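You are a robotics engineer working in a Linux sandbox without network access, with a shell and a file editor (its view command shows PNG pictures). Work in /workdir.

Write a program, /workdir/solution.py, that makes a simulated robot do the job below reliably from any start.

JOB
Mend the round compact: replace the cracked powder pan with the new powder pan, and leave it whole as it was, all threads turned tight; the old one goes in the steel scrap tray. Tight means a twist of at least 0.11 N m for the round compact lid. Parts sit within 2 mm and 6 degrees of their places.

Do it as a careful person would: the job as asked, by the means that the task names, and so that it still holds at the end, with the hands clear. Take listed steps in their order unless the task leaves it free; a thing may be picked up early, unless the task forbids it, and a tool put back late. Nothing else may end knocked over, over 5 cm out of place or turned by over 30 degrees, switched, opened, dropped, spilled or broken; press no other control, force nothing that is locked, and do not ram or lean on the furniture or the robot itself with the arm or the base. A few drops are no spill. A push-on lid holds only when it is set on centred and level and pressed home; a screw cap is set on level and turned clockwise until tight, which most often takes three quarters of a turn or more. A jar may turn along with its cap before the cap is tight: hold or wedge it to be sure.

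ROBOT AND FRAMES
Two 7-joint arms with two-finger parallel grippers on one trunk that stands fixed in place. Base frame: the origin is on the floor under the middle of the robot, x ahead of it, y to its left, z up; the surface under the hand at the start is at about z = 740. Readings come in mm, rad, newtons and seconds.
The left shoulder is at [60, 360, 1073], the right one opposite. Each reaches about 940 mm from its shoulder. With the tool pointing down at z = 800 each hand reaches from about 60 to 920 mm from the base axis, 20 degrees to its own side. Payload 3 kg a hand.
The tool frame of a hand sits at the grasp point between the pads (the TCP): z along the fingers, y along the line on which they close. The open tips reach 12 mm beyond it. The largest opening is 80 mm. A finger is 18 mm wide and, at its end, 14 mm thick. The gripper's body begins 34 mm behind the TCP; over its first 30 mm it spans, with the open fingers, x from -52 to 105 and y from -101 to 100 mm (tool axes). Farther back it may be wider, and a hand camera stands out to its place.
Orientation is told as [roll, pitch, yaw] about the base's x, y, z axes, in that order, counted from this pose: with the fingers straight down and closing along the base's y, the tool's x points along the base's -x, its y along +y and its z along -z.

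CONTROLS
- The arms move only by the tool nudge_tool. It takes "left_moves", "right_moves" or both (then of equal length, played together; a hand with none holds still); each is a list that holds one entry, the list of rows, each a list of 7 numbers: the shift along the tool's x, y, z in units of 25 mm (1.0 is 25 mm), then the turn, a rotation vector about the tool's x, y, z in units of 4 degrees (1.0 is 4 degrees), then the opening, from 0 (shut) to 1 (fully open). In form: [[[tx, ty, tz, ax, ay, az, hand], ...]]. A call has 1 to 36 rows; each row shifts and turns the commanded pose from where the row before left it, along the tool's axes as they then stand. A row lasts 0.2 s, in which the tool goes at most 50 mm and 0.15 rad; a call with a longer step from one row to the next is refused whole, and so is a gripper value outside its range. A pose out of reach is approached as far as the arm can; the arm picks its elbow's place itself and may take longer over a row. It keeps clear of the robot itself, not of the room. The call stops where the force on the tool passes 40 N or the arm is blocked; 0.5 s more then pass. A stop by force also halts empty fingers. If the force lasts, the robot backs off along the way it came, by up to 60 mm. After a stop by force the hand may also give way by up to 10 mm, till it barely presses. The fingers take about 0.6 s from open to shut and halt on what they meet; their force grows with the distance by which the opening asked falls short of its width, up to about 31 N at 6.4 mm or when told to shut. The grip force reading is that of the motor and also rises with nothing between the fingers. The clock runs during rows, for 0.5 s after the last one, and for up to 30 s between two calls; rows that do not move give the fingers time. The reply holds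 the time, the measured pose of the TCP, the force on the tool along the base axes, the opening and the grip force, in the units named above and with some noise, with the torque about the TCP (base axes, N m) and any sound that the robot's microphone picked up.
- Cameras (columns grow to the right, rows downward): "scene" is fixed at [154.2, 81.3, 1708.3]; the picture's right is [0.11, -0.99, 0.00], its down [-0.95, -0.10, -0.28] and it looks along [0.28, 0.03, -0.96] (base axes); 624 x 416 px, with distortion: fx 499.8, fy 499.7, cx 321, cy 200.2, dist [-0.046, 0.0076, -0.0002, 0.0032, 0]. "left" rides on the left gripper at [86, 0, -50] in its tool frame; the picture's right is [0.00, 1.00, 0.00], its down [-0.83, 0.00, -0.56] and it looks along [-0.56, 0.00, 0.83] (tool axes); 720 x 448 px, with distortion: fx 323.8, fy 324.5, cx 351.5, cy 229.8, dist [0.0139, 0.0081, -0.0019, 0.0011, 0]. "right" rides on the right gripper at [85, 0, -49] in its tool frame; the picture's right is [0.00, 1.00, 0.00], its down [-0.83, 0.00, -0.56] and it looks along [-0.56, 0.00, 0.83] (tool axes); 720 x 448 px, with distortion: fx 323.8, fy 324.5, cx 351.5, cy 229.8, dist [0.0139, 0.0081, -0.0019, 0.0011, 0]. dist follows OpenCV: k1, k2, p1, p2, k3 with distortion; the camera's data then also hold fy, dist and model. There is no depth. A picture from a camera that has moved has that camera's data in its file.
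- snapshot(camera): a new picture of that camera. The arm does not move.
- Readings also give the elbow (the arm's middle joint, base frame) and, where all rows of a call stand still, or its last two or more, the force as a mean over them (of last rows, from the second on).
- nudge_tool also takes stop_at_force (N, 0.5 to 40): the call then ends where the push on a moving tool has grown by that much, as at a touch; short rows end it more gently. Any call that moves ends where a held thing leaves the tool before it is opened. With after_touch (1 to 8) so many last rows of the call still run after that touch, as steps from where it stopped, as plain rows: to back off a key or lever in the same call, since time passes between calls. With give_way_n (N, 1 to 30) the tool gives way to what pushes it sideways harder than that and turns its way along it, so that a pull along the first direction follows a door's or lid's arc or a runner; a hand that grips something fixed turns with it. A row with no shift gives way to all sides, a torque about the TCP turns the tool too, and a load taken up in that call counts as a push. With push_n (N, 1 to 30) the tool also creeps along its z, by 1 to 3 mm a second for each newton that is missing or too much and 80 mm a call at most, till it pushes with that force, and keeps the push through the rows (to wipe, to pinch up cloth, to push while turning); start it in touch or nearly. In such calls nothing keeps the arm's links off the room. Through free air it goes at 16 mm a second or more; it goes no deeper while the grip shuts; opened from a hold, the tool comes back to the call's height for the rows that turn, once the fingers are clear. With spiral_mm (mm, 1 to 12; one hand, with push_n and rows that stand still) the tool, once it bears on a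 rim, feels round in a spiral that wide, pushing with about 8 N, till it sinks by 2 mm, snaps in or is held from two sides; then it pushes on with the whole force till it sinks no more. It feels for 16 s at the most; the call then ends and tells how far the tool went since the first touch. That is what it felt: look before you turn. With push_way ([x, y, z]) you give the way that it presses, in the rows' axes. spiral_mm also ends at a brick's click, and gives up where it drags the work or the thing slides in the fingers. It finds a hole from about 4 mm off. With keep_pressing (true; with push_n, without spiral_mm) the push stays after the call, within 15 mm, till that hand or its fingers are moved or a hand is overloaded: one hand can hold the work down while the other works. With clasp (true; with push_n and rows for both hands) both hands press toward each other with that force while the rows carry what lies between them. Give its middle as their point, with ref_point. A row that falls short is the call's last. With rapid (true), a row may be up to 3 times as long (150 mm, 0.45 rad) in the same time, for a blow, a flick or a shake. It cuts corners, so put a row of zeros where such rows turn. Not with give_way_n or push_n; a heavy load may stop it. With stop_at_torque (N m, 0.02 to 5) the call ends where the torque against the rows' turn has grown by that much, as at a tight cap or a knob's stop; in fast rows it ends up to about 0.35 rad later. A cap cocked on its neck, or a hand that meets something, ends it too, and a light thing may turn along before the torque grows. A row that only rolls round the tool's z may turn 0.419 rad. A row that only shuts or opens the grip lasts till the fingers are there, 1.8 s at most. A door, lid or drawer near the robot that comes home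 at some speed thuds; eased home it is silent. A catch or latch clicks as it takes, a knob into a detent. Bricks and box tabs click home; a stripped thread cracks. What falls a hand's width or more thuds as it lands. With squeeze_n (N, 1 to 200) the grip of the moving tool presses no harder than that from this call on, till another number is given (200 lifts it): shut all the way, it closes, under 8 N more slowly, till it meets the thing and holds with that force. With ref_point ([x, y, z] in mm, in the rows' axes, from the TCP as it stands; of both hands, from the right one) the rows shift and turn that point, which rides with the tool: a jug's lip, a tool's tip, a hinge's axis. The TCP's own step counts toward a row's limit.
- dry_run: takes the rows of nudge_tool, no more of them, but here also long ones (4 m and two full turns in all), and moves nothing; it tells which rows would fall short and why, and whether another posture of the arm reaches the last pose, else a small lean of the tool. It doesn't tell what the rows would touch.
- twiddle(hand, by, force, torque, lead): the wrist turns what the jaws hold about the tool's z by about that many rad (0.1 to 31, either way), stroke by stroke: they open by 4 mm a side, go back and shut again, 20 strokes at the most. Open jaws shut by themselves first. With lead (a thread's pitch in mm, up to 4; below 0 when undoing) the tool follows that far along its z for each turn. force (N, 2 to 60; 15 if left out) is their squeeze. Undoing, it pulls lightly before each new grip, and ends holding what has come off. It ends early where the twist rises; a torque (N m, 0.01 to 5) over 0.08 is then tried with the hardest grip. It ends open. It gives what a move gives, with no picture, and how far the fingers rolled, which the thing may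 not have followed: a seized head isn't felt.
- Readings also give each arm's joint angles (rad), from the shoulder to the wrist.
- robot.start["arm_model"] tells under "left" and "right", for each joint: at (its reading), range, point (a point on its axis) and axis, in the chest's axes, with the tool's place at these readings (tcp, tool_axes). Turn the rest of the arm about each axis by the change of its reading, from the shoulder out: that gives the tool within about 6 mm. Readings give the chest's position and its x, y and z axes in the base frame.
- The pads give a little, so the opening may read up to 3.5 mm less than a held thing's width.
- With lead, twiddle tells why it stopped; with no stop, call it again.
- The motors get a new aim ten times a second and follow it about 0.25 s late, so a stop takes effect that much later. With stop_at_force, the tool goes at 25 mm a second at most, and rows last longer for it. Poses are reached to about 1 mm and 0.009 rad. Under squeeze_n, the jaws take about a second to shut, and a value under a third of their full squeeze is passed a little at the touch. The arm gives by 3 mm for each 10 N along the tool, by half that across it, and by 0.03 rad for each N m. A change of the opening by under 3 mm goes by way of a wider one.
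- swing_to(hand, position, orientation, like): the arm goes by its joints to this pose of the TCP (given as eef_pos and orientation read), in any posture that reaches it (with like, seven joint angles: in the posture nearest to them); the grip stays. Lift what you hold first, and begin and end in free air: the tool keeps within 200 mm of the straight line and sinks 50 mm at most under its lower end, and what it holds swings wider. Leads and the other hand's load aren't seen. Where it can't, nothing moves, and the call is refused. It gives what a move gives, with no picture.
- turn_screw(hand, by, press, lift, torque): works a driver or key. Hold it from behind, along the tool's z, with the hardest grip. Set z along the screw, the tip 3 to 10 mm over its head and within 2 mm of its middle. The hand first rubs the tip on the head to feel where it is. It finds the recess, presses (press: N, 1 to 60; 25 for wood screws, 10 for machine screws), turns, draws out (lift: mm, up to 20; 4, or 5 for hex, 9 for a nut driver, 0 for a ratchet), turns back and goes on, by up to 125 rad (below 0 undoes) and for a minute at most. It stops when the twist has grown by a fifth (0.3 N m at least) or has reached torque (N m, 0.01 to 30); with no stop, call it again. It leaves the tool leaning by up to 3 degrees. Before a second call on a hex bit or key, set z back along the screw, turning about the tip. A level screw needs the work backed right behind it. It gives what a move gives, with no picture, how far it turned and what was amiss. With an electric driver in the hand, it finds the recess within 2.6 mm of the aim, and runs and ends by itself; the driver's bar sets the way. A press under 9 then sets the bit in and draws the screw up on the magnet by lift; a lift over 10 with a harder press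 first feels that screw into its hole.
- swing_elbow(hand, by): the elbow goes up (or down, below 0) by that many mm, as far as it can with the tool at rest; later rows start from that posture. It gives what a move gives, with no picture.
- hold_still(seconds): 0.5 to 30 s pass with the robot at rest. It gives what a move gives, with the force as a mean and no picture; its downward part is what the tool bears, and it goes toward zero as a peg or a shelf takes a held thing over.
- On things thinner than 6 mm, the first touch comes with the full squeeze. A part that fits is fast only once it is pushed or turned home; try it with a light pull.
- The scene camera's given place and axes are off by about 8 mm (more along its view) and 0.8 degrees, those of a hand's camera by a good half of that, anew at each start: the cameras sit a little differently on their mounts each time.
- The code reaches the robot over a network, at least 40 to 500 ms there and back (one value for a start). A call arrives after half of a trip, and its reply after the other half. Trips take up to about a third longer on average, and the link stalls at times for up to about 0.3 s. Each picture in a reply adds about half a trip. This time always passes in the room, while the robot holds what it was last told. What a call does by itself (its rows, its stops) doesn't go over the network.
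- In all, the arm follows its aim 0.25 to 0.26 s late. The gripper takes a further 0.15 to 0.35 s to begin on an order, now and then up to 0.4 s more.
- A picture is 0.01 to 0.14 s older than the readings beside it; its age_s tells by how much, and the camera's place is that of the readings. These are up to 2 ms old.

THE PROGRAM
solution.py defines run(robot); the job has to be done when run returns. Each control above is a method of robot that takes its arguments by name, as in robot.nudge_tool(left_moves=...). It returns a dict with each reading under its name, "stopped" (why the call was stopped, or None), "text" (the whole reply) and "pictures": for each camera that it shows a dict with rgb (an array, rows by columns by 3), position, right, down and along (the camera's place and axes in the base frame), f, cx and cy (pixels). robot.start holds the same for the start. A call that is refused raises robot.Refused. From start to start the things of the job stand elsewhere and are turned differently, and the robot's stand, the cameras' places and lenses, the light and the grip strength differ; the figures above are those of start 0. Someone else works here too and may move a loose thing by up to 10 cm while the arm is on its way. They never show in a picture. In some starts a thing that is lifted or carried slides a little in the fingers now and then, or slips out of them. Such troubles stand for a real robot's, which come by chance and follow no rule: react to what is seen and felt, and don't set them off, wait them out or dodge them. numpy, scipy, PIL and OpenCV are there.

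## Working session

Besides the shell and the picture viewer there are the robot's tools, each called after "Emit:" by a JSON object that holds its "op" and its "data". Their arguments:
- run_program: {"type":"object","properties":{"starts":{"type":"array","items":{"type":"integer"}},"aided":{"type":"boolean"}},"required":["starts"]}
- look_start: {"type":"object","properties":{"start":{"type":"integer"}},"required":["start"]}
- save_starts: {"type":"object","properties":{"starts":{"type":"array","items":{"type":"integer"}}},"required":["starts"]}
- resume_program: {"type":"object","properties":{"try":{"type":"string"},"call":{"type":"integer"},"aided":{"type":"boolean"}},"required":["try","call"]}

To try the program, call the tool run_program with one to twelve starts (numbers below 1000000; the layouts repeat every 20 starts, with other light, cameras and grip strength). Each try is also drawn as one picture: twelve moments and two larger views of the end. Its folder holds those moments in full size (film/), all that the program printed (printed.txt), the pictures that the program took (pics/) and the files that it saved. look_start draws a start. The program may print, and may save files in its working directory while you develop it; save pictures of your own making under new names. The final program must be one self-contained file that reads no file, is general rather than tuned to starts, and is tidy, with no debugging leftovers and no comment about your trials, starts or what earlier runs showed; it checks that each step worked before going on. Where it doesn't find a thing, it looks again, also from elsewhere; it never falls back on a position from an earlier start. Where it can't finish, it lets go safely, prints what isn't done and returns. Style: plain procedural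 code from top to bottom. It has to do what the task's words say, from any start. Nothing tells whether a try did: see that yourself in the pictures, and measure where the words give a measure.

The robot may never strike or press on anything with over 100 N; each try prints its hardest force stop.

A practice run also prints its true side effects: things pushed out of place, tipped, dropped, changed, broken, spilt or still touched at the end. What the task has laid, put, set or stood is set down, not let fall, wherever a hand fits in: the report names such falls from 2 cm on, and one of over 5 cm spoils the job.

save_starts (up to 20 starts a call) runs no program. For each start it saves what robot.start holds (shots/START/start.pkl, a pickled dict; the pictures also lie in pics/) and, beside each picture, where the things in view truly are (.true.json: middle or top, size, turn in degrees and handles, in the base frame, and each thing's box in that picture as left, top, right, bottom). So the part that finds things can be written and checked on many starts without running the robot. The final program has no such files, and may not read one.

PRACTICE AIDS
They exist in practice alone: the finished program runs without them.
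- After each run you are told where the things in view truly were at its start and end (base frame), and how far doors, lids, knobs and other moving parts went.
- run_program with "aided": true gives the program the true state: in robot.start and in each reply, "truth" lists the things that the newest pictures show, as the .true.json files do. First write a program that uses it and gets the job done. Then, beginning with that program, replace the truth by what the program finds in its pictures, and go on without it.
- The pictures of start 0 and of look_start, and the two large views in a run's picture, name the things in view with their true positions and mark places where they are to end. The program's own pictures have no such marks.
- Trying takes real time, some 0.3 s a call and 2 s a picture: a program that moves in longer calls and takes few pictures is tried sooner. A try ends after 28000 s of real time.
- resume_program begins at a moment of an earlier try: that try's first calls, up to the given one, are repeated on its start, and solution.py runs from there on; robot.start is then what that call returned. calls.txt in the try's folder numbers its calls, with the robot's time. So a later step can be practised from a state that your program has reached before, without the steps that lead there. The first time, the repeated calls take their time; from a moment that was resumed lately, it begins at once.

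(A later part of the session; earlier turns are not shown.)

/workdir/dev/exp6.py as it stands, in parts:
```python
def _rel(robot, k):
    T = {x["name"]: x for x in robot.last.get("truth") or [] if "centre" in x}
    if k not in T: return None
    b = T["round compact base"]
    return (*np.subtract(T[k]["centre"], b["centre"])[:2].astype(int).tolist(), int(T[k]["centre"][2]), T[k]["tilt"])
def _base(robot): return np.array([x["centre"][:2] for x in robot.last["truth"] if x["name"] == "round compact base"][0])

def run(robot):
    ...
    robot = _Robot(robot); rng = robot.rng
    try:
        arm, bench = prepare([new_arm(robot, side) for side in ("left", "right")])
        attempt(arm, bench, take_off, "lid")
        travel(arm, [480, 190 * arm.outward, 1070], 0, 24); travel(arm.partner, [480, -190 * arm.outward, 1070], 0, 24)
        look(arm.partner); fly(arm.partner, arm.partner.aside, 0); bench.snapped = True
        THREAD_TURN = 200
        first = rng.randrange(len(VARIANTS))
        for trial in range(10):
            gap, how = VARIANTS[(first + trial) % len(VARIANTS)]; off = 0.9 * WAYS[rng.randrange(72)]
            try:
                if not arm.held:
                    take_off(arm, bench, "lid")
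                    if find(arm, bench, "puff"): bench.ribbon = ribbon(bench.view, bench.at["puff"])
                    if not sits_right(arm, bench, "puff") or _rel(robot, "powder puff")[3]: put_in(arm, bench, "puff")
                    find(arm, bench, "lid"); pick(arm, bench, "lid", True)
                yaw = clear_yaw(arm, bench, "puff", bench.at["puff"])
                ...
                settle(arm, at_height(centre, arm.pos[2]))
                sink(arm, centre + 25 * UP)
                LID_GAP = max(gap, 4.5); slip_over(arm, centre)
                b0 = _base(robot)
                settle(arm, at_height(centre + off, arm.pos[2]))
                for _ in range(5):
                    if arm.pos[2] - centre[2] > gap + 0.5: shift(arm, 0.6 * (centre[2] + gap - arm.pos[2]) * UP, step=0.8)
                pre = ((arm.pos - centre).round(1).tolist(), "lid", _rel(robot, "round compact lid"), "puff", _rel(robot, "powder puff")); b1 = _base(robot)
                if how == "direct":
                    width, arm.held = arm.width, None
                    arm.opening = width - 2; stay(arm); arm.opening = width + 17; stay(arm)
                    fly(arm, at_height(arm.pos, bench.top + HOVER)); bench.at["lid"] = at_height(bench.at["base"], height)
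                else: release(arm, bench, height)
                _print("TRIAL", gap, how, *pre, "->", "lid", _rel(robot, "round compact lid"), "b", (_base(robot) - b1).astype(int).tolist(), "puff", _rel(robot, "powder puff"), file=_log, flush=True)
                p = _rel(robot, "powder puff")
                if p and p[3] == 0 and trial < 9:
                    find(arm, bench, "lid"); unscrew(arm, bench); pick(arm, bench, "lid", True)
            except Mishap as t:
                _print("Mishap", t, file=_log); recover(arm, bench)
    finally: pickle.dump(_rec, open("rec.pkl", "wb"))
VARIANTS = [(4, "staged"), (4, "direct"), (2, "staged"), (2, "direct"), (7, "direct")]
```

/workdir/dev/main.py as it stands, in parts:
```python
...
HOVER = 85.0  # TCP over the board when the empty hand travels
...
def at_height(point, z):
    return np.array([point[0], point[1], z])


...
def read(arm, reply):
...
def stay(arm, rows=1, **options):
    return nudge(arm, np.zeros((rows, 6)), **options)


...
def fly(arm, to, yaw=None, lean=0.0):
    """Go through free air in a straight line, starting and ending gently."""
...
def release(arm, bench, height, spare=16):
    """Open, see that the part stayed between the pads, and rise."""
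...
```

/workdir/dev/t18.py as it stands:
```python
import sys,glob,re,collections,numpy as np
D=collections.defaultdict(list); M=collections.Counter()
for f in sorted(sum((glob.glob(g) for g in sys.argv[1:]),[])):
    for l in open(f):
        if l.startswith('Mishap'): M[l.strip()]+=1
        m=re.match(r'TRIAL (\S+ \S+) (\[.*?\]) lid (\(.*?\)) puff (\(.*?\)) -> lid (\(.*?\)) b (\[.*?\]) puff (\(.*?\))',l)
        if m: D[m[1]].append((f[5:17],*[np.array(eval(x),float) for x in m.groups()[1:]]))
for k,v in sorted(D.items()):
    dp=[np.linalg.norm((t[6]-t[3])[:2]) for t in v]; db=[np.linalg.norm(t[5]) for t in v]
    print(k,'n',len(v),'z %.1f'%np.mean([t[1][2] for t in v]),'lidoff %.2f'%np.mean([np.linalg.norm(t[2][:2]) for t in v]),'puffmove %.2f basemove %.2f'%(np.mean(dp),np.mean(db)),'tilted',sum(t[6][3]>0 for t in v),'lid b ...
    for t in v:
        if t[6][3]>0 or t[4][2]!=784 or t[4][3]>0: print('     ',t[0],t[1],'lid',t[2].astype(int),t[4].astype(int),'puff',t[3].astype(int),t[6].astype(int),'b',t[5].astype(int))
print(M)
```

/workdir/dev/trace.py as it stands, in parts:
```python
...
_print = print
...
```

Emit:
{"op": "run_program", "data": {"starts": [102,107,108,154,157,119,112,113,100,103], "aided": true}}

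```text
start 102: the program ran to its end; ended at 927 s after 540 calls; force stops 0; side effects: none; picture: runs/047_start102/film.png
truly, at the start (base frame, mm): round compact base middle [531.0, 46.0, 760.0], turned -104.0 degrees; new powder pan middle [444.0, 7.0, 758.0], turned 17.0 degrees; round compact lid middle [531.0, 46.0, 780.0], turned -104.0 degrees; scrap tray top [561.0, 179.0, 756.0], turned -91.0 degrees; steel scrap tray middle [561.0, 179.0, 759.0], turned -91.0 degrees; repairs work board middle [489.0, 15.0, 746.0], turned -91.0 degrees; compact leaflet middle [795.0, 55.0, 873.0], turned -95.0 degrees
truly, at the end (base frame, mm): round compact base middle [552.0, 35.0, 760.0], turned -79.0 degrees; new powder pan middle [444.0, 7.0, 758.0], turned 17.0 degrees; powder puff middle [552.0, 36.0, 785.0], turned -77.0 degrees; gold bezel middle [552.0, 35.0, 776.0], turned -79.0 degrees; round compact lid middle [552.0, 35.0, 784.0], turned -59.0 degrees; scrap tray top [562.0, 178.0, 756.0], turned -91.0 degrees; repairs work board middle [489.0, 14.0, 746.0], turned -91.0 degrees; steel scrap tray middle [562.0, 178.0, 759.0], turned -91.0 degrees; compact leaflet middle [795.0, 55.0, 873.0], turned -95.0 degrees; pink face cloth middle [406.0, -715.0, 761.0]; black sock tray middle [635.0, -475.0, 757.0], turned -90.0 degrees; white guest towel middle [596.0, -700.0, 757.0]

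start 107: the program ran to its end; ended at 1125 s after 649 calls; force stops 0; side effects: none; picture: runs/047_start107/film.png
truly, at the start (base frame, mm): round compact base middle [437.0, -19.0, 760.0], turned -95.0 degrees; new powder pan middle [416.0, -190.0, 758.0], turned -81.0 degrees; round compact lid middle [437.0, -19.0, 780.0], turned -95.0 degrees; scrap tray top [561.0, -46.0, 756.0], turned -47.0 degrees; repairs work board middle [491.0, -57.0, 746.0], turned -91.0 degrees; steel scrap tray middle [561.0, -46.0, 759.0], turned -47.0 degrees; black sock tray middle [635.0, -475.0, 757.0], turned -90.0 degrees; compact leaflet middle [793.0, -36.0, 873.0], turned -91.0 degrees
truly, at the end (base frame, mm): round compact base middle [447.0, -18.0, 760.0], turned -73.0 degrees; new powder pan middle [416.0, -190.0, 758.0], turned -81.0 degrees; powder puff middle [447.0, -19.0, 785.0], turned -76.0 degrees; gold bezel middle [447.0, -18.0, 776.0], turned -73.0 degrees; round compact lid middle [453.0, -16.0, 789.0], turned -45.0 degrees; scrap tray top [562.0, -46.0, 756.0], turned -47.0 degrees; repairs work board middle [491.0, -57.0, 746.0], turned -91.0 degrees; steel scrap tray middle [562.0, -46.0, 759.0], turned -47.0 degrees; compact leaflet middle [793.0, -36.0, 873.0], turned -91.0 degrees

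start 108: the program ran to its end; ended at 1435 s after 740 calls; force stops 0; side effects: none; picture: runs/047_start108/film.png
truly, at the start (base frame, mm): round compact base middle [645.0, -150.0, 760.0], turned -46.0 degrees; new powder pan middle [504.0, -288.0, 758.0], turned 9.0 degrees; round compact lid middle [645.0, -150.0, 780.0], turned -46.0 degrees; scrap tray top [596.0, -9.0, 756.0], turned 12.0 degrees; steel scrap tray middle [596.0, -9.0, 759.0], turned 12.0 degrees; repairs work board middle [584.0, -67.0, 746.0], turned -86.0 degrees; black sock tray middle [735.0, -525.0, 757.0], turned -90.0 degrees
truly, at the end (base frame, mm): round compact base middle [668.0, -144.0, 760.0], turned -26.0 degrees; new powder pan middle [505.0, -288.0, 758.0], turned 9.0 degrees; powder puff middle [667.0, -143.0, 785.0], turned -25.0 degrees; gold bezel middle [668.0, -144.0, 776.0], turned -26.0 degrees; round compact lid middle [668.0, -144.0, 784.0], turned 5.0 degrees; scrap tray top [596.0, -8.0, 756.0], turned 12.0 degrees; repairs work board middle [584.0, -66.0, 746.0], turned -86.0 degrees; steel scrap tray middle [596.0, -8.0, 759.0], turned 12.0 degrees; compact leaflet middle [922.0, -47.0, 873.0], turned -91.0 degrees; black sock tray middle [735.0, -525.0, 757.0], turned -90.0 degrees

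start 154: the program ran to its end; ended at 626 s after 307 calls; force stops 0; side effects: none; picture: runs/047_start154/film.png
truly, at the start (base frame, mm): round compact base middle [577.0, -130.0, 760.0], turned -31.0 degrees; new powder pan middle [473.0, -50.0, 758.0], turned -22.0 degrees; round compact lid middle [577.0, -130.0, 780.0], turned -31.0 degrees; scrap tray top [547.0, 95.0, 756.0], turned -168.0 degrees; compact leaflet middle [857.0, 106.0, 873.0], turned -90.0 degrees; steel scrap tray middle [547.0, 95.0, 759.0], turned -168.0 degrees; repairs work board middle [541.0, 16.0, 746.0], turned -89.0 degrees; black sock tray middle [685.0, -425.0, 757.0], turned -90.0 degrees
truly, at the end (base frame, mm): round compact base middle [581.0, -133.0, 760.0], turned -25.0 degrees; new powder pan middle [473.0, -50.0, 758.0], turned -22.0 degrees; powder puff middle [580.0, -133.0, 785.0], turned -25.0 degrees; gold bezel middle [581.0, -133.0, 776.0], turned -25.0 degrees; round compact lid middle [822.0, -173.0, 756.0], turned 133.0 degrees; scrap tray top [547.0, 95.0, 756.0], turned -168.0 degrees; repairs work board middle [541.0, 17.0, 746.0], turned -89.0 degrees; steel scrap tray middle [547.0, 95.0, 759.0], turned -168.0 degrees; compact leaflet middle [857.0, 106.0, 873.0], turned -90.0 degrees

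start 157: the program ran to its end; ended at 1117 s after 542 calls; force stops 0; side effects: none; picture: runs/047_start157/film.png
truly, at the start (base frame, mm): round compact base middle [377.0, 29.0, 760.0], turned -109.0 degrees; new powder pan middle [515.0, -26.0, 758.0], turned -12.0 degrees; round compact lid middle [377.0, 29.0, 780.0], turned -109.0 degrees; scrap tray top [514.0, 163.0, 756.0], turned -92.0 degrees; compact leaflet middle [734.0, -88.0, 873.0], turned -88.0 degrees; repairs work board middle [438.0, 1.0, 746.0], turned -92.0 degrees; steel scrap tray middle [514.0, 163.0, 759.0], turned -92.0 degrees; black sock tray middle [585.0, -475.0, 757.0], turned -90.0 degrees
truly, at the end (base frame, mm): round compact base middle [389.0, 22.0, 760.0], turned -90.0 degrees; new powder pan middle [515.0, -27.0, 758.0], turned -12.0 degrees; round compact lid middle [389.0, 22.0, 784.0], turned 120.0 degrees; scrap tray top [514.0, 163.0, 756.0], turned -92.0 degrees; repairs work board middle [438.0, 0.0, 746.0], turned -92.0 degrees; steel scrap tray middle [514.0, 163.0, 759.0], turned -92.0 degrees; compact leaflet middle [734.0, -88.0, 873.0], turned -88.0 degrees; black sock tray middle [585.0, -475.0, 757.0], turned -90.0 degrees; pink face cloth middle [356.0, -715.0, 761.0]; white guest towel middle [546.0, -700.0, 757.0]
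DROP lid [400.0, -72.0, 768.0] tilt 0 call 110

start 119: the program ran to its end; ended at 1498 s after 681 calls; force stops 0; side effects: none; picture: runs/047_start119/film.png
truly, at the start (base frame, mm): round compact base middle [352.0, -4.0, 760.0], turned -125.0 degrees; new powder pan middle [454.0, -107.0, 758.0], turned 135.0 degrees; round compact lid middle [352.0, -4.0, 780.0], turned -125.0 degrees; scrap tray top [498.0, 58.0, 756.0], turned -161.0 degrees; steel scrap tray middle [498.0, 58.0, 759.0], turned -161.0 degrees; compact leaflet middle [754.0, 16.0, 873.0], turned -96.0 degrees; black sock tray middle [585.0, -475.0, 757.0], turned -90.0 degrees; repairs work board middle [445.0, -10.0, 746.0], turned -90.0 degrees
truly, at the end (base frame, mm): round compact base middle [357.0, 8.0, 760.0], turned -111.0 degrees; new powder pan middle [454.0, -106.0, 758.0], turned 135.0 degrees; gold bezel middle [357.0, 8.0, 776.0], turned -106.0 degrees; round compact lid middle [357.0, 8.0, 784.0], turned 124.0 degrees; scrap tray top [499.0, 60.0, 756.0], turned -161.0 degrees; repairs work board middle [445.0, -9.0, 746.0], turned -90.0 degrees; steel scrap tray middle [499.0, 60.0, 759.0], turned -161.0 degrees; compact leaflet middle [754.0, 16.0, 873.0], turned -96.0 degrees
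DROP lid [348.0, 101.0, 768.0] tilt 0 call 105

start 112: the program ran to its end; ended at 1089 s after 685 calls; force stops 0; side effects: none; picture: runs/047_start112/film.png
truly, at the start (base frame, mm): round compact base middle [361.0, 5.0, 760.0], turned -53.0 degrees; new powder pan middle [404.0, -149.0, 758.0], turned -136.0 degrees; round compact lid middle [361.0, 5.0, 780.0], turned -53.0 degrees; scrap tray top [501.0, 124.0, 756.0], turned -17.0 degrees; black sock tray middle [635.0, -375.0, 757.0], turned -90.0 degrees; steel scrap tray middle [501.0, 124.0, 759.0], turned -17.0 degrees; compact leaflet middle [829.0, 103.0, 873.0], turned -105.0 degrees; repairs work board middle [478.0, 44.0, 746.0], turned -91.0 degrees
truly, at the end (base frame, mm): round compact base middle [375.0, -19.0, 760.0], turned -34.0 degrees; new powder pan middle [405.0, -150.0, 758.0], turned -136.0 degrees; round compact lid middle [375.0, -19.0, 784.0], turned -12.0 degrees; scrap tray top [502.0, 123.0, 756.0], turned -17.0 degrees; repairs work board middle [479.0, 44.0, 746.0], turned -91.0 degrees; steel scrap tray middle [502.0, 123.0, 759.0], turned -17.0 degrees; pink face cloth middle [406.0, -615.0, 761.0]; white guest towel middle [596.0, -600.0, 757.0]; black sock tray middle [635.0, -375.0, 757.0], turned -90.0 degrees

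start 113: the program ran to its end; ended at 1146 s after 584 calls; force stops 0; side effects: none; picture: runs/047_start113/film.png
truly, at the start (base frame, mm): round compact base middle [563.0, -164.0, 760.0], turned -51.0 degrees; new powder pan middle [484.0, 23.0, 758.0], turned 135.0 degrees; round compact lid middle [563.0, -164.0, 780.0], turned -51.0 degrees; scrap tray top [612.0, 3.0, 756.0], turned 117.0 degrees; steel scrap tray middle [612.0, 3.0, 759.0], turned 117.0 degrees; repairs work board middle [526.0, -9.0, 746.0], turned -92.0 degrees; black sock tray middle [685.0, -475.0, 757.0], turned -90.0 degrees; compact leaflet middle [823.0, -20.0, 873.0], turned -93.0 degrees; pink face cloth middle [456.0, -715.0, 761.0]; white guest towel middle [646.0, -700.0, 757.0]
truly, at the end (base frame, mm): round compact base middle [583.0, -162.0, 760.0], turned -31.0 degrees; new powder pan middle [484.0, 23.0, 758.0], turned 135.0 degrees; powder puff middle [581.0, -158.0, 786.0], turned -35.0 degrees; gold bezel middle [583.0, -162.0, 776.0], turned -31.0 degrees; round compact lid middle [583.0, -162.0, 784.0], turned -7.0 degrees; scrap tray top [612.0, 4.0, 756.0], turned 117.0 degrees; steel scrap tray middle [612.0, 4.0, 759.0], turned 117.0 degrees; repairs work board middle [527.0, -9.0, 746.0], turned -92.0 degrees; compact leaflet middle [823.0, -20.0, 873.0], turned -93.0 degrees; black sock tray middle [685.0, -475.0, 757.0], turned -90.0 degrees

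start 100: the program ran to its end; ended at 926 s after 536 calls; force stops 0; side effects: none; picture: runs/047_start100/film.png
truly, at the start (base frame, mm): round compact base middle [388.0, 12.0, 760.0], turned -130.0 degrees; new powder pan middle [397.0, 104.0, 758.0], turned 2.0 degrees; round compact lid middle [388.0, 12.0, 780.0], turned -130.0 degrees; scrap tray top [504.0, 231.0, 756.0], turned -90.0 degrees; steel scrap tray middle [504.0, 231.0, 759.0], turned -90.0 degrees; compact leaflet middle [739.0, 70.0, 873.0], turned -96.0 degrees; repairs work board middle [434.0, 66.0, 746.0], turned -90.0 degrees; black sock tray middle [585.0, -425.0, 757.0], turned -90.0 degrees
truly, at the end (base frame, mm): round compact base middle [389.0, 26.0, 760.0], turned -106.0 degrees; new powder pan middle [397.0, 104.0, 758.0], turned 2.0 degrees; powder puff middle [388.0, 26.0, 785.0], turned -107.0 degrees; gold bezel middle [389.0, 26.0, 776.0], turned -106.0 degrees; round compact lid middle [389.0, 26.0, 784.0], turned -100.0 degrees; repairs work board middle [434.0, 66.0, 746.0], turned -90.0 degrees; steel scrap tray middle [504.0, 231.0, 759.0], turned -90.0 degrees; compact leaflet middle [739.0, 70.0, 873.0], turned -96.0 degrees; pink face cloth middle [356.0, -665.0, 761.0]; black sock tray middle [585.0, -425.0, 757.0], turned -90.0 degrees; white guest towel middle [546.0, -650.0, 757.0]

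start 103: the program ran to its end; ended at 1285 s after 633 calls; force stops 0; side effects: none; picture: runs/047_start103/film.png
truly, at the start (base frame, mm): round compact base middle [456.0, 24.0, 760.0], turned -50.0 degrees; new powder pan middle [309.0, -133.0, 758.0], turned 121.0 degrees; round compact lid middle [456.0, 24.0, 780.0], turned -50.0 degrees; scrap tray top [435.0, 159.0, 756.0], turned 145.0 degrees; steel scrap tray middle [435.0, 159.0, 759.0], turned 145.0 degrees; repairs work board middle [431.0, 74.0, 746.0], turned -94.0 degrees; compact leaflet middle [774.0, -17.0, 873.0], turned -77.0 degrees
truly, at the end (base frame, mm): round compact base middle [477.0, 14.0, 760.0], turned -29.0 degrees; new powder pan middle [310.0, -133.0, 758.0], turned 121.0 degrees; round compact lid middle [477.0, 14.0, 784.0], turned 23.0 degrees; repairs work board middle [432.0, 73.0, 746.0], turned -94.0 degrees; steel scrap tray middle [435.0, 158.0, 759.0], turned 145.0 degrees; compact leaflet middle [774.0, -17.0, 873.0], turned -77.0 degrees; black sock tray middle [585.0, -475.0, 757.0], turned -90.0 degrees; pink face cloth middle [356.0, -715.0, 761.0]; white guest towel middle [546.0, -700.0, 757.0]
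```

```bash
cd /workdir; python3 dev/t18.py 'runs/047_*/trace.txt'
```

```text
2 direct n 18 z 2.0 lidoff 0.58 puffmove 0.92 basemove 2.16 tilted 5 lid bad 1
      047_start107 [ 0.8 -0.1  1.9] lid [  0   0 786   0] [ -1  -1 829   1] puff [ -1   0 785   0] [  0  -1 785   0] b [ 0 -7]
      047_start108 [-0.5  1.2  1.7] lid [  1   0 785   0] [  0   0 784   0] puff [ -2   4 787   9] [ -3   4 786   8] b [0 0]
      047_start108 [-0.  -1.2  1.5] lid [  0   0 785   0] [  0   0 784   0] puff [  2  -2 785   3] [  2  -2 785   3] b [0 0]
      047_start112 [-1.1 -0.8  2. ] lid [  1   0 786   0] [  0   0 784   0] puff [ -1  -1 785   1] [ -1  -1 785   1] b [0 0]
      047_start112 [-0.5 -1.1  1.8] lid [  1   0 786   1] [  0   0 784   0] puff [ -1  -1 785   1] [ -2  -1 785   1] b [1 0]
      047_start113 [-0.6 -1.   1.7] lid [  0  -1 786   0] [  0   0 784   0] puff [  1   1 785   0] [  1  -2 785   2] b [ 0 -7]
2 staged n 17 z 1.9 lidoff 0.46 puffmove 0.78 basemove 0.46 tilted 4 lid bad 0
      047_start103 [-1.5 -0.3  1.7] lid [  0   0 786   0] [  0   0 784   0] puff [ -2   1 785   3] [  0   2 785   2] b [1 0]
      047_start107 [-1.   0.5  1.4] lid [ -1   1 786   1] [  0   0 784   0] puff [  0   0 785   0] [ -3   1 786   5] b [-1  0]
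      047_start112 [ 1.  -1.1  1.5] lid [  0   0 786   1] [  0   0 784   0] puff [  5  -3 788   9] [  4  -3 786   9] b [ 0 -1]
      047_start113 [-1.5  0.9  2. ] lid [  0   0 786   0] [  0   0 784   0] puff [ -2   4 788   7] [ -2   4 786   8] b [0 1]
4 direct n 18 z 4.0 lidoff 0.69 puffmove 0.44 basemove 1.62 tilted 0 lid bad 0
4 staged n 16 z 4.1 lidoff 0.81 puffmove 0.57 basemove 0.31 tilted 1 lid bad 0
      047_start103 [0.4 1.4 3.9] lid [  0   1 788   1] [  0   0 784   0] puff [ -1  -1 785   0] [  1   0 785   1] b [0 0]
7 direct n 17 z 6.9 lidoff 1.17 puffmove 0.24 basemove 1.30 tilted 0 lid bad 2
      047_start119 [0.5 0.1 6.7] lid [  1   1 790   0] [  0  -2 830   0] puff [  0   0 785   0] [  0   0 785   0] b [ 1 -6]
      047_start154 [0.3 0.7 6.9] lid [  0   1 791   0] [  0  -2 830   1] puff [ -1   0 785   0] [ -1   0 785   0] b [ 0 -5]
Counter({"Mishap the lid wasn't found": 9, 'Mishap the lid slipped in the fingers or out of them': 2, "Mishap something is in the hand's way": 1, "Mishap the fingers closed to 61 mm, which isn't the lid": 1, "Mishap the fingers closed to 60 mm, which isn't the lid": 1, "Mishap the lid isn't level on the base": 1})
```

```bash
cd /workdir; sed -i 's/^VARIANTS = .*/VARIANTS = [(6, "staged"), (8.5, "staged")]/' dev/exp6.py; cat dev/main.py dev/trace.py dev/exp6.py > solution.py; python3 -m py_compile solution.py
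```

```text
(no output)
```

Emit:
{"op": "run_program", "data": {"starts": [102,107,108,154,157,119,112,113,100,103], "aided": true}}

```text
start 102: the program ran to its end; ended at 1058 s after 641 calls; force stops 0; side effects: none; picture: runs/048_start102/film.png
truly, at the start (base frame, mm): round compact base middle [531.0, 46.0, 760.0], turned -104.0 degrees; new powder pan middle [444.0, 7.0, 758.0], turned 17.0 degrees; round compact lid middle [531.0, 46.0, 780.0], turned -104.0 degrees; scrap tray top [561.0, 179.0, 756.0], turned -91.0 degrees; steel scrap tray middle [561.0, 179.0, 759.0], turned -91.0 degrees; repairs work board middle [489.0, 15.0, 746.0], turned -91.0 degrees; compact leaflet middle [795.0, 55.0, 873.0], turned -95.0 degrees
truly, at the end (base frame, mm): round compact base middle [551.0, 34.0, 760.0], turned -81.0 degrees; new powder pan middle [444.0, 7.0, 758.0], turned 17.0 degrees; round compact lid middle [551.0, 34.0, 784.0], turned -96.0 degrees; scrap tray top [562.0, 178.0, 756.0], turned -91.0 degrees; repairs work board middle [489.0, 14.0, 746.0], turned -91.0 degrees; steel scrap tray middle [562.0, 178.0, 759.0], turned -91.0 degrees; compact leaflet middle [795.0, 55.0, 873.0], turned -95.0 degrees; pink face cloth middle [406.0, -715.0, 761.0]; black sock tray middle [635.0, -475.0, 757.0], turned -90.0 degrees; white guest towel middle [596.0, -700.0, 757.0]

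start 107: the program ran to its end; ended at 1242 s after 720 calls; force stops 0; side effects: none; picture: runs/048_start107/film.png
truly, at the start (base frame, mm): round compact base middle [437.0, -19.0, 760.0], turned -95.0 degrees; new powder pan middle [416.0, -190.0, 758.0], turned -81.0 degrees; round compact lid middle [437.0, -19.0, 780.0], turned -95.0 degrees; scrap tray top [561.0, -46.0, 756.0], turned -47.0 degrees; repairs work board middle [491.0, -57.0, 746.0], turned -91.0 degrees; steel scrap tray middle [561.0, -46.0, 759.0], turned -47.0 degrees; black sock tray middle [635.0, -475.0, 757.0], turned -90.0 degrees; compact leaflet middle [793.0, -36.0, 873.0], turned -91.0 degrees
truly, at the end (base frame, mm): round compact base middle [447.0, -2.0, 760.0], turned -71.0 degrees; new powder pan middle [416.0, -190.0, 758.0], turned -81.0 degrees; powder puff middle [446.0, -2.0, 785.0], turned -72.0 degrees; gold bezel middle [447.0, -2.0, 776.0], turned -71.0 degrees; round compact lid middle [447.0, -2.0, 784.0], turned -39.0 degrees; scrap tray top [561.0, -46.0, 756.0], turned -47.0 degrees; repairs work board middle [491.0, -57.0, 746.0], turned -91.0 degrees; steel scrap tray middle [561.0, -46.0, 759.0], turned -47.0 degrees; compact leaflet middle [793.0, -36.0, 873.0], turned -91.0 degrees

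start 108: the program ran to its end; ended at 1226 s after 619 calls; force stops 0; side effects: none; picture: runs/048_start108/film.png
truly, at the start (base frame, mm): round compact base middle [645.0, -150.0, 760.0], turned -46.0 degrees; new powder pan middle [504.0, -288.0, 758.0], turned 9.0 degrees; round compact lid middle [645.0, -150.0, 780.0], turned -46.0 degrees; scrap tray top [596.0, -9.0, 756.0], turned 12.0 degrees; steel scrap tray middle [596.0, -9.0, 759.0], turned 12.0 degrees; repairs work board middle [584.0, -67.0, 746.0], turned -86.0 degrees; black sock tray middle [735.0, -525.0, 757.0], turned -90.0 degrees
truly, at the end (base frame, mm): round compact base middle [669.0, -136.0, 760.0], turned -19.0 degrees; new powder pan middle [505.0, -288.0, 758.0], turned 9.0 degrees; powder puff middle [669.0, -135.0, 785.0], turned -22.0 degrees; gold bezel middle [669.0, -136.0, 776.0], turned -19.0 degrees; round compact lid middle [669.0, -136.0, 784.0], turned 7.0 degrees; scrap tray top [596.0, -8.0, 756.0], turned 12.0 degrees; repairs work board middle [584.0, -66.0, 746.0], turned -86.0 degrees; steel scrap tray middle [596.0, -8.0, 759.0], turned 12.0 degrees; compact leaflet middle [922.0, -47.0, 873.0], turned -91.0 degrees; black sock tray middle [735.0, -525.0, 757.0], turned -90.0 degrees

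start 154: the program ran to its end; ended at 1064 s after 599 calls; force stops 0; side effects: none; picture: runs/048_start154/film.png
truly, at the start (base frame, mm): round compact base middle [577.0, -130.0, 760.0], turned -31.0 degrees; new powder pan middle [473.0, -50.0, 758.0], turned -22.0 degrees; round compact lid middle [577.0, -130.0, 780.0], turned -31.0 degrees; scrap tray top [547.0, 95.0, 756.0], turned -168.0 degrees; compact leaflet middle [857.0, 106.0, 873.0], turned -90.0 degrees; steel scrap tray middle [547.0, 95.0, 759.0], turned -168.0 degrees; repairs work board middle [541.0, 16.0, 746.0], turned -89.0 degrees; black sock tray middle [685.0, -425.0, 757.0], turned -90.0 degrees
truly, at the end (base frame, mm): round compact base middle [593.0, -118.0, 760.0], turned -14.0 degrees; new powder pan middle [474.0, -50.0, 758.0], turned -22.0 degrees; powder puff middle [592.0, -118.0, 785.0], turned -13.0 degrees; gold bezel middle [593.0, -118.0, 776.0], turned -14.0 degrees; round compact lid middle [593.0, -118.0, 784.0], turned 15.0 degrees; scrap tray top [547.0, 95.0, 756.0], turned -168.0 degrees; repairs work board middle [541.0, 17.0, 746.0], turned -89.0 degrees; steel scrap tray middle [547.0, 95.0, 759.0], turned -168.0 degrees; black sock tray middle [685.0, -425.0, 757.0], turned -90.0 degrees; compact leaflet middle [857.0, 106.0, 873.0], turned -90.0 degrees

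start 157: the program ran to its end; ended at 1181 s after 572 calls; force stops 0; side effects: none; picture: runs/048_start157/film.png
truly, at the start (base frame, mm): round compact base middle [377.0, 29.0, 760.0], turned -109.0 degrees; new powder pan middle [515.0, -26.0, 758.0], turned -12.0 degrees; round compact lid middle [377.0, 29.0, 780.0], turned -109.0 degrees; scrap tray top [514.0, 163.0, 756.0], turned -92.0 degrees; compact leaflet middle [734.0, -88.0, 873.0], turned -88.0 degrees; repairs work board middle [438.0, 1.0, 746.0], turned -92.0 degrees; steel scrap tray middle [514.0, 163.0, 759.0], turned -92.0 degrees; black sock tray middle [585.0, -475.0, 757.0], turned -90.0 degrees
truly, at the end (base frame, mm): round compact base middle [396.0, 14.0, 760.0], turned -88.0 degrees; new powder pan middle [515.0, -27.0, 758.0], turned -12.0 degrees; round compact lid middle [396.0, 14.0, 784.0], turned -80.0 degrees; scrap tray top [515.0, 163.0, 756.0], turned -92.0 degrees; repairs work board middle [438.0, 0.0, 746.0], turned -92.0 degrees; steel scrap tray middle [515.0, 163.0, 759.0], turned -92.0 degrees; compact leaflet middle [734.0, -88.0, 873.0], turned -88.0 degrees; black sock tray middle [585.0, -475.0, 757.0], turned -90.0 degrees; pink face cloth middle [356.0, -715.0, 761.0]; white guest towel middle [546.0, -700.0, 757.0]

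start 119: the program ran to its end; ended at 1264 s after 570 calls; force stops 0; side effects: none; picture: runs/048_start119/film.png
truly, at the start (base frame, mm): round compact base middle [352.0, -4.0, 760.0], turned -125.0 degrees; new powder pan middle [454.0, -107.0, 758.0], turned 135.0 degrees; round compact lid middle [352.0, -4.0, 780.0], turned -125.0 degrees; scrap tray top [498.0, 58.0, 756.0], turned -161.0 degrees; steel scrap tray middle [498.0, 58.0, 759.0], turned -161.0 degrees; compact leaflet middle [754.0, 16.0, 873.0], turned -96.0 degrees; black sock tray middle [585.0, -475.0, 757.0], turned -90.0 degrees; repairs work board middle [445.0, -10.0, 746.0], turned -90.0 degrees
truly, at the end (base frame, mm): round compact base middle [359.0, 11.0, 760.0], turned -102.0 degrees; new powder pan middle [454.0, -106.0, 758.0], turned 135.0 degrees; powder puff middle [359.0, 10.0, 785.0], turned -101.0 degrees; gold bezel middle [359.0, 11.0, 776.0], turned -102.0 degrees; round compact lid middle [359.0, 11.0, 784.0], turned -87.0 degrees; scrap tray top [498.0, 59.0, 756.0], turned -161.0 degrees; repairs work board middle [445.0, -9.0, 746.0], turned -90.0 degrees; steel scrap tray middle [498.0, 59.0, 759.0], turned -161.0 degrees; compact leaflet middle [754.0, 16.0, 873.0], turned -96.0 degrees

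start 112: the program ran to its end; ended at 914 s after 574 calls; force stops 0; side effects: none; picture: runs/048_start112/film.png
truly, at the start (base frame, mm): round compact base middle [361.0, 5.0, 760.0], turned -53.0 degrees; new powder pan middle [404.0, -149.0, 758.0], turned -136.0 degrees; round compact lid middle [361.0, 5.0, 780.0], turned -53.0 degrees; scrap tray top [501.0, 124.0, 756.0], turned -17.0 degrees; black sock tray middle [635.0, -375.0, 757.0], turned -90.0 degrees; steel scrap tray middle [501.0, 124.0, 759.0], turned -17.0 degrees; compact leaflet middle [829.0, 103.0, 873.0], turned -105.0 degrees; repairs work board middle [478.0, 44.0, 746.0], turned -91.0 degrees
truly, at the end (base frame, mm): round compact base middle [374.0, -13.0, 760.0], turned -28.0 degrees; new powder pan middle [404.0, -150.0, 758.0], turned -136.0 degrees; round compact lid middle [374.0, -13.0, 784.0], turned 0.0 degrees; scrap tray top [502.0, 123.0, 756.0], turned -17.0 degrees; repairs work board middle [479.0, 44.0, 746.0], turned -91.0 degrees; steel scrap tray middle [502.0, 123.0, 759.0], turned -17.0 degrees; pink face cloth middle [406.0, -615.0, 761.0]; white guest towel middle [596.0, -600.0, 757.0]; black sock tray middle [635.0, -375.0, 757.0], turned -90.0 degrees

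start 113: the program ran to its end; ended at 1105 s after 559 calls; force stops 0; side effects: none; picture: runs/048_start113/film.png
truly, at the start (base frame, mm): round compact base middle [563.0, -164.0, 760.0], turned -51.0 degrees; new powder pan middle [484.0, 23.0, 758.0], turned 135.0 degrees; round compact lid middle [563.0, -164.0, 780.0], turned -51.0 degrees; scrap tray top [612.0, 3.0, 756.0], turned 117.0 degrees; steel scrap tray middle [612.0, 3.0, 759.0], turned 117.0 degrees; repairs work board middle [526.0, -9.0, 746.0], turned -92.0 degrees; black sock tray middle [685.0, -475.0, 757.0], turned -90.0 degrees; compact leaflet middle [823.0, -20.0, 873.0], turned -93.0 degrees; pink face cloth middle [456.0, -715.0, 761.0]; white guest towel middle [646.0, -700.0, 757.0]
truly, at the end (base frame, mm): round compact base middle [581.0, -153.0, 760.0], turned -26.0 degrees; new powder pan middle [484.0, 24.0, 758.0], turned 135.0 degrees; powder puff middle [581.0, -154.0, 785.0], turned -27.0 degrees; gold bezel middle [581.0, -153.0, 776.0], turned -26.0 degrees; round compact lid middle [581.0, -153.0, 784.0], turned -3.0 degrees; scrap tray top [612.0, 4.0, 756.0], turned 117.0 degrees; repairs work board middle [527.0, -9.0, 746.0], turned -92.0 degrees; steel scrap tray middle [612.0, 4.0, 759.0], turned 117.0 degrees; compact leaflet middle [823.0, -20.0, 873.0], turned -93.0 degrees; black sock tray middle [685.0, -475.0, 757.0], turned -90.0 degrees

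start 100: the program ran to its end; ended at 942 s after 542 calls; force stops 0; side effects: none; picture: runs/048_start100/film.png
truly, at the start (base frame, mm): round compact base middle [388.0, 12.0, 760.0], turned -130.0 degrees; new powder pan middle [397.0, 104.0, 758.0], turned 2.0 degrees; round compact lid middle [388.0, 12.0, 780.0], turned -130.0 degrees; scrap tray top [504.0, 231.0, 756.0], turned -90.0 degrees; steel scrap tray middle [504.0, 231.0, 759.0], turned -90.0 degrees; compact leaflet middle [739.0, 70.0, 873.0], turned -96.0 degrees; repairs work board middle [434.0, 66.0, 746.0], turned -90.0 degrees; black sock tray middle [585.0, -425.0, 757.0], turned -90.0 degrees
truly, at the end (base frame, mm): round compact base middle [399.0, -3.0, 760.0], turned -110.0 degrees; new powder pan middle [397.0, 104.0, 758.0], turned 2.0 degrees; round compact lid middle [399.0, -3.0, 784.0], turned 146.0 degrees; repairs work board middle [434.0, 66.0, 746.0], turned -90.0 degrees; steel scrap tray middle [504.0, 231.0, 759.0], turned -90.0 degrees; compact leaflet middle [739.0, 70.0, 873.0], turned -96.0 degrees; pink face cloth middle [356.0, -665.0, 761.0]; black sock tray middle [585.0, -425.0, 757.0], turned -90.0 degrees; white guest towel middle [546.0, -650.0, 757.0]

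start 103: the program ran to its end; ended at 1159 s after 564 calls; force stops 0; side effects: none; picture: runs/048_start103/film.png
truly, at the start (base frame, mm): round compact base middle [456.0, 24.0, 760.0], turned -50.0 degrees; new powder pan middle [309.0, -133.0, 758.0], turned 121.0 degrees; round compact lid middle [456.0, 24.0, 780.0], turned -50.0 degrees; scrap tray top [435.0, 159.0, 756.0], turned 145.0 degrees; steel scrap tray middle [435.0, 159.0, 759.0], turned 145.0 degrees; repairs work board middle [431.0, 74.0, 746.0], turned -94.0 degrees; compact leaflet middle [774.0, -17.0, 873.0], turned -77.0 degrees
truly, at the end (base frame, mm): round compact base middle [478.0, 8.0, 760.0], turned -31.0 degrees; new powder pan middle [310.0, -134.0, 758.0], turned 121.0 degrees; round compact lid middle [478.0, 8.0, 784.0], turned 43.0 degrees; repairs work board middle [432.0, 73.0, 746.0], turned -94.0 degrees; steel scrap tray middle [435.0, 158.0, 759.0], turned 145.0 degrees; compact leaflet middle [774.0, -17.0, 873.0], turned -77.0 degrees; black sock tray middle [585.0, -475.0, 757.0], turned -90.0 degrees; pink face cloth middle [356.0, -715.0, 761.0]; white guest towel middle [546.0, -700.0, 757.0]
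```

```bash
cd /workdir; python3 dev/t18.py 'runs/048_*/trace.txt'
```

```text
6 staged n 50 z 5.8 lidoff 0.97 puffmove 0.52 basemove 0.39 tilted 4 lid bad 0
      048_start100 [-0.7  0.9  6.1] lid [ -1   1 790   0] [  0   0 784   0] puff [  0   1 785   0] [ -1  -1 785   1] b [-1  0]
      048_start107 [-0.   0.9  5.1] lid [  0   1 790   0] [  0   0 784   0] puff [  0   0 785   0] [  1   4 786   8] b [0 0]
      048_start108 [0.5 0.4 5.7] lid [  1   0 790   0] [  0   0 784   0] puff [  0  -1 785   0] [  0   2 785   3] b [1 1]
      048_start119 [ 0.6 -0.2  5.8] lid [  0   0 790   0] [  0   0 784   0] puff [  0  -1 785   0] [  0  -2 785   1] b [ 0 -1]
8.5 staged n 50 z 8.3 lidoff 1.13 puffmove 0.53 basemove 0.43 tilted 1 lid bad 0
      048_start102 [-1.  -0.4  7.7] lid [ -1   0 792   0] [  0   0 784   0] puff [ -1   0 785   0] [  1  -5 786   9] b [-1  0]
Counter()
```

```bash
cd /workdir; f() { sed -e 's/stopped in row \([0-9]*\) ([a-z]* hand): the \(force\|torque\).*/STOP\1/' -e 's/put_in>//g' | cut -c1-140; }; grep -B22 -m1 "^TRIAL C" runs/044_start154/trace.txt | f | grep -v "settle" | head -9; echo; grep -B8 "^TRIAL 7 direct.* 830" runs/047_start154/trace.txt | f; echo;  grep -B13 "^TRIAL.* 786, 9" runs/048_start102/trace.txt | f;  grep -B12 "^TRIAL.* 786, 8" runs/048_start107/trace.txt | f
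```

```text
      truth round compact lid [694.0, -27.0, 813.0] tilt 0
      in hand lid [ 0. -0.  1.] tilt 0
   582 find>look picture 75
      note puff [640.2 -27.9 779.1] err [0.2 0.1 0.1]
   583 carry>travel>fly 997.2 [641.2, -28.6, 823.5] 0 F [0.5, -0.1, 0.4] T -0.03 w 57.5 24.5
   585 sink>shift 1000.5 [640.2, -29.4, 797.5] 0 F [0.4, -0.4, -0.2] T -0.01 w 57.5 24.2
   588 stay 1003.4 [640.6, -27.9, 797.9] 0 F [-0.3, 0.6, -0.5] T 0.02 w 57.8 3.3
   590 touch>shift 1006.0 [641.1, -27.1, 792.5] 0 F [0.9, 0.3, -0.6] T 0.0 w 57.2 2.6 STOP6
   591 press>stay 1007.8 [641.3, -27.0, 791.2] 0 F [0.0, -0.9, 6.8] T -0.02 w 57.2 2.6

   146 carry>travel>fly 285.4 [580.8, -127.8, 821.6] 0 F [-0.4, 0.4, -0.1] T 0.02 w 58.3 24.4
   147 sink>shift 286.5 [580.8, -127.3, 816.0] 0 F [0.1, 0.5, -0.3] T -0.01 w 58.3 23.8
   148 slip_over>shift 288.7 [579.3, -127.4, 799.3] 0 F [-0.5, -0.4, 0.5] T 0.01 w 58.2 23.6
   149 slip_over>settle>shift 289.5 [580.9, -128.4, 798.1] 0 F [0.3, -0.4, -0.7] T -0.01 w 58.2 23.4
   150 settle>shift 290.4 [581.0, -127.2, 798.3] 0 F [-0.3, -0.2, -0.8] T 0.0 w 58.2 24.3
   151 stay 291.7 [581.0, -127.0, 798.2] 0 F [0.5, 0.5, -0.4] T -0.02 w 58.4 7.8
   152 stay 292.7 [581.0, -127.0, 798.2] 0 F [-0.2, 0.3, -0.6] T 0.0 w 75.2 0.1
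   153 fly 293.9 [581.2, -126.6, 837.5] 0 F [-0.5, -0.9, -0.2] T 0.01 w 75.2 0.0
TRIAL 7 direct [0.3, 0.7, 6.9] lid (0, 1, 791, 0) puff (-1, 0, 785, 0) -> lid (0, -2, 830, 1) b [0, -5] puff (-1, 0, 785, 0)

   355 settle>shift 609.1 [543.2, 38.2, 822.6] 0 F [-0.9, -0.1, 0.6] T 0.01 w 58.1 42.2
   356 sink>shift 610.3 [543.6, 37.4, 817.3] 0 F [0.8, 0.3, 0.7] T -0.03 w 58.1 42.8
   357 sink>settle>shift 611.1 [543.1, 38.4, 817.0] 0 F [0.0, -0.1, -0.6] T -0.01 w 58.1 42.1
   358 slip_over>shift 613.1 [543.4, 38.0, 799.3] 0 F [1.1, 0.4, -0.4] T -0.01 w 58.1 42.9
   359 settle>shift 614.0 [542.1, 37.9, 799.2] 0 F [-0.8, 0.3, 0.2] T 0.0 w 58.1 42.4
   360 release>let_go>stay 615.3 [542.1, 37.9, 799.1] 0 F [0.4, 1.0, 0.1] T -0.01 w 57.9 9.9
   361 release>let_go>stay 616.7 [542.1, 37.8, 799.1] 0 F [-0.5, 0.2, 0.3] T 0.01 w 59.9 0.0
   362 release>let_go>stay 618.1 [542.1, 37.8, 799.1] 0 F [0.2, -0.4, -0.2] T -0.02 w 64.0 0.1
   363 release>let_go>stay 619.2 [542.1, 37.8, 799.1] 0 F [-0.2, 0.0, 0.2] T 0.01 w 75.2 0.1
      truth powder puff [544.0, 33.0, 786.0] tilt 9
      truth round compact lid [543.0, 38.0, 784.0] tilt 0
   364 release>look picture 44
   365 release>fly 620.6 [543.0, 39.7, 837.4] 0 F [0.4, 0.9, -0.8] T -0.01 w 75.2 0.1
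TRIAL 8.5 staged [-1.0, -0.4, 7.7] lid (-1, 0, 792, 0) puff (-1, 0, 785, 0) -> lid (0, 0, 784, 0) b [-1, 0] puff (1, -5, 786, 9)
   464 slip_over>shift 814.1 [444.1, -7.9, 818.5] 0 F [0.9, -0.7, -0.1] T 0.0 w 57.8 25.5
   465 slip_over>settle>shift 815.0 [443.7, -7.9, 817.6] 0 F [-0.2, 0.5, -0.7] T 0.02 w 57.8 25.7
   466 slip_over>shift 817.2 [443.9, -7.8, 797.4] 0 F [0.0, 0.7, -0.5] T 0.03 w 57.8 25.9
   467 settle>shift 818.0 [442.9, -7.4, 797.2] 0 F [0.1, -0.1, -0.3] T 0.02 w 57.8 25.9
   468 release>let_go>stay 819.4 [442.9, -7.4, 797.2] 0 F [0.3, -0.4, -0.3] T 0.01 w 58.0 8.1
   469 release>let_go>stay 820.8 [443.0, -7.3, 797.2] 0 F [-0.5, -1.0, 0.0] T 0.02 w 60.1 0.0
   470 release>let_go>stay 822.1 [443.0, -7.3, 797.2] 0 F [-0.8, -0.3, 0.9] T -0.03 w 64.3 0.2
   471 release>let_go>stay 823.3 [443.0, -7.3, 797.2] 0 F [0.2, 0.6, -0.5] T -0.02 w 74.9 0.0
      truth powder puff [444.0, -4.0, 786.0] tilt 8
      truth round compact lid [443.0, -8.0, 784.0] tilt 0
   472 release>look picture 49
   473 release>fly 824.8 [442.6, -7.0, 839.6] 0 F [0.4, -0.1, -0.1] T -0.01 w 74.9 0.0
TRIAL 6 staged [-0.0, 0.9, 5.1] lid (0, 1, 790, 0) puff (0, 0, 785, 0) -> lid (0, 0, 784, 0) b [0, 0] puff (1, 4, 786, 8)
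```

```bash
cd /workdir; python3 - <<'E'
s=open('dev/exp6.py').read()
a=s.index('                if how == "direct":'); b=s.index('                p = _rel(robot, "powder puff")')
s=s[:a]+'''                width, arm.held = arm.width, None
                if how == "direct": arm.opening = width - 2; stay(arm); arm.opening = width + 17; stay(arm)
                if how == "step": arm.opening = width - 2; stay(arm); arm.opening = width + 7; stay(arm)
                if how == "soft2": stay(arm, 5, squeeze_n=1.5); arm.opening = width + 17; stay(arm)
                if how == "soft200": stay(arm, 5, squeeze_n=1.5); arm.opening = width + 17; stay(arm, squeeze_n=200)
                _print("TRIAL", gap, how, *pre, "->", "lid", _rel(robot, "round compact lid"), "b", (_base(robot) - b1).astype(int).tolist(), "puff", _rel(robot, "powder puff"), file=_log, flush=True)
                arm.opening = width + 17; stay(arm, squeeze_n=200)
                if _rel(robot, "round compact lid")[2] > 785:
                    arm.opening = 0.0; stay(arm); arm.held = "lid"; release(arm, bench, height)
                else: fly(arm, at_height(arm.pos, bench.top + HOVER)); bench.at["lid"] = at_height(bench.at["base"], height)
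'''+s[b:]
s=s.replace('range(10)','range(24)').replace('trial < 9','trial < 23')
s=s[:s.index('VARIANTS = [')]+'VARIANTS = [(6, "soft2"), (6, "soft200"), (6, "step")]\n'
open('dev/exp7.py','w').write(s)
E
cat dev/main.py dev/trace.py dev/exp7.py > solution.py; python3 -m py_compile solution.py
```

```text
(no output)
```

Emit:
{"op": "run_program", "data": {"starts": [102,107,154,119], "aided": true}}

```text
start 102: the program ran to its end; ended at 2021 s after 1174 calls; force stops 0; side effects: none; picture: runs/049_start102/film.png
truly, at the start (base frame, mm): round compact base middle [531.0, 46.0, 760.0], turned -104.0 degrees; new powder pan middle [444.0, 7.0, 758.0], turned 17.0 degrees; round compact lid middle [531.0, 46.0, 780.0], turned -104.0 degrees; scrap tray top [561.0, 179.0, 756.0], turned -91.0 degrees; steel scrap tray middle [561.0, 179.0, 759.0], turned -91.0 degrees; repairs work board middle [489.0, 15.0, 746.0], turned -91.0 degrees; compact leaflet middle [795.0, 55.0, 873.0], turned -95.0 degrees
truly, at the end (base frame, mm): round compact base middle [574.0, 38.0, 760.0], turned -60.0 degrees; new powder pan middle [445.0, 6.0, 758.0], turned 17.0 degrees; powder puff middle [574.0, 38.0, 785.0], turned -60.0 degrees; gold bezel middle [574.0, 38.0, 776.0], turned -60.0 degrees; round compact lid middle [574.0, 38.0, 784.0], turned -113.0 degrees; scrap tray top [562.0, 178.0, 756.0], turned -91.0 degrees; repairs work board middle [490.0, 14.0, 746.0], turned -91.0 degrees; steel scrap tray middle [562.0, 178.0, 759.0], turned -91.0 degrees; compact leaflet middle [795.0, 55.0, 873.0], turned -95.0 degrees; pink face cloth middle [406.0, -715.0, 761.0]; black sock tray middle [635.0, -475.0, 757.0], turned -90.0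 degrees; white guest towel middle [596.0, -700.0, 757.0]

start 107: the program ran to its end; ended at 2501 s after 1400 calls; force stops 0; side effects: none; picture: runs/049_start107/film.png
truly, at the start (base frame, mm): round compact base middle [437.0, -19.0, 760.0], turned -95.0 degrees; new powder pan middle [416.0, -190.0, 758.0], turned -81.0 degrees; round compact lid middle [437.0, -19.0, 780.0], turned -95.0 degrees; scrap tray top [561.0, -46.0, 756.0], turned -47.0 degrees; repairs work board middle [491.0, -57.0, 746.0], turned -91.0 degrees; steel scrap tray middle [561.0, -46.0, 759.0], turned -47.0 degrees; black sock tray middle [635.0, -475.0, 757.0], turned -90.0 degrees; compact leaflet middle [793.0, -36.0, 873.0], turned -91.0 degrees
truly, at the end (base frame, mm): round compact base middle [467.0, 12.0, 760.0], turned -37.0 degrees; new powder pan middle [417.0, -189.0, 758.0], turned -81.0 degrees; powder puff middle [466.0, 12.0, 785.0], turned -35.0 degrees; gold bezel middle [467.0, 12.0, 776.0], turned -37.0 degrees; round compact lid middle [467.0, 12.0, 784.0], turned 4.0 degrees; scrap tray top [562.0, -45.0, 756.0], turned -47.0 degrees; repairs work board middle [492.0, -56.0, 746.0], turned -91.0 degrees; steel scrap tray middle [562.0, -45.0, 759.0], turned -47.0 degrees; compact leaflet middle [793.0, -36.0, 873.0], turned -91.0 degrees

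start 154: the program ran to its end; ended at 2349 s after 1298 calls; force stops 0; side effects: none; picture: runs/049_start154/film.png
truly, at the start (base frame, mm): round compact base middle [577.0, -130.0, 760.0], turned -31.0 degrees; new powder pan middle [473.0, -50.0, 758.0], turned -22.0 degrees; round compact lid middle [577.0, -130.0, 780.0], turned -31.0 degrees; scrap tray top [547.0, 95.0, 756.0], turned -168.0 degrees; compact leaflet middle [857.0, 106.0, 873.0], turned -90.0 degrees; steel scrap tray middle [547.0, 95.0, 759.0], turned -168.0 degrees; repairs work board middle [541.0, 16.0, 746.0], turned -89.0 degrees; black sock tray middle [685.0, -425.0, 757.0], turned -90.0 degrees
truly, at the end (base frame, mm): round compact base middle [627.0, -119.0, 760.0], turned 28.0 degrees; new powder pan middle [475.0, -49.0, 758.0], turned -22.0 degrees; powder puff middle [628.0, -120.0, 785.0], turned 29.0 degrees; gold bezel middle [627.0, -119.0, 776.0], turned 28.0 degrees; round compact lid middle [627.0, -119.0, 784.0], turned -12.0 degrees; scrap tray top [548.0, 95.0, 756.0], turned -168.0 degrees; repairs work board middle [542.0, 17.0, 746.0], turned -89.0 degrees; steel scrap tray middle [548.0, 95.0, 759.0], turned -168.0 degrees; compact leaflet middle [857.0, 106.0, 873.0], turned -90.0 degrees; black sock tray middle [685.0, -425.0, 757.0], turned -90.0 degrees

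start 119: the program ran to its end; ended at 2640 s after 1145 calls; force stops 0; side effects: none; picture: runs/049_start119/film.png
truly, at the start (base frame, mm): round compact base middle [352.0, -4.0, 760.0], turned -125.0 degrees; new powder pan middle [454.0, -107.0, 758.0], turned 135.0 degrees; round compact lid middle [352.0, -4.0, 780.0], turned -125.0 degrees; scrap tray top [498.0, 58.0, 756.0], turned -161.0 degrees; steel scrap tray middle [498.0, 58.0, 759.0], turned -161.0 degrees; compact leaflet middle [754.0, 16.0, 873.0], turned -96.0 degrees; black sock tray middle [585.0, -475.0, 757.0], turned -90.0 degrees; repairs work board middle [445.0, -10.0, 746.0], turned -90.0 degrees
truly, at the end (base frame, mm): round compact base middle [373.0, 5.0, 760.0], turned -83.0 degrees; new powder pan middle [455.0, -106.0, 758.0], turned 135.0 degrees; powder puff middle [373.0, 4.0, 785.0], turned -84.0 degrees; gold bezel middle [373.0, 5.0, 776.0], turned -83.0 degrees; round compact lid middle [373.0, 5.0, 784.0], turned -106.0 degrees; scrap tray top [499.0, 59.0, 756.0], turned -161.0 degrees; repairs work board middle [446.0, -9.0, 746.0], turned -90.0 degrees; steel scrap tray middle [499.0, 59.0, 759.0], turned -161.0 degrees; compact leaflet middle [754.0, 16.0, 873.0], turned -96.0 degrees
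```

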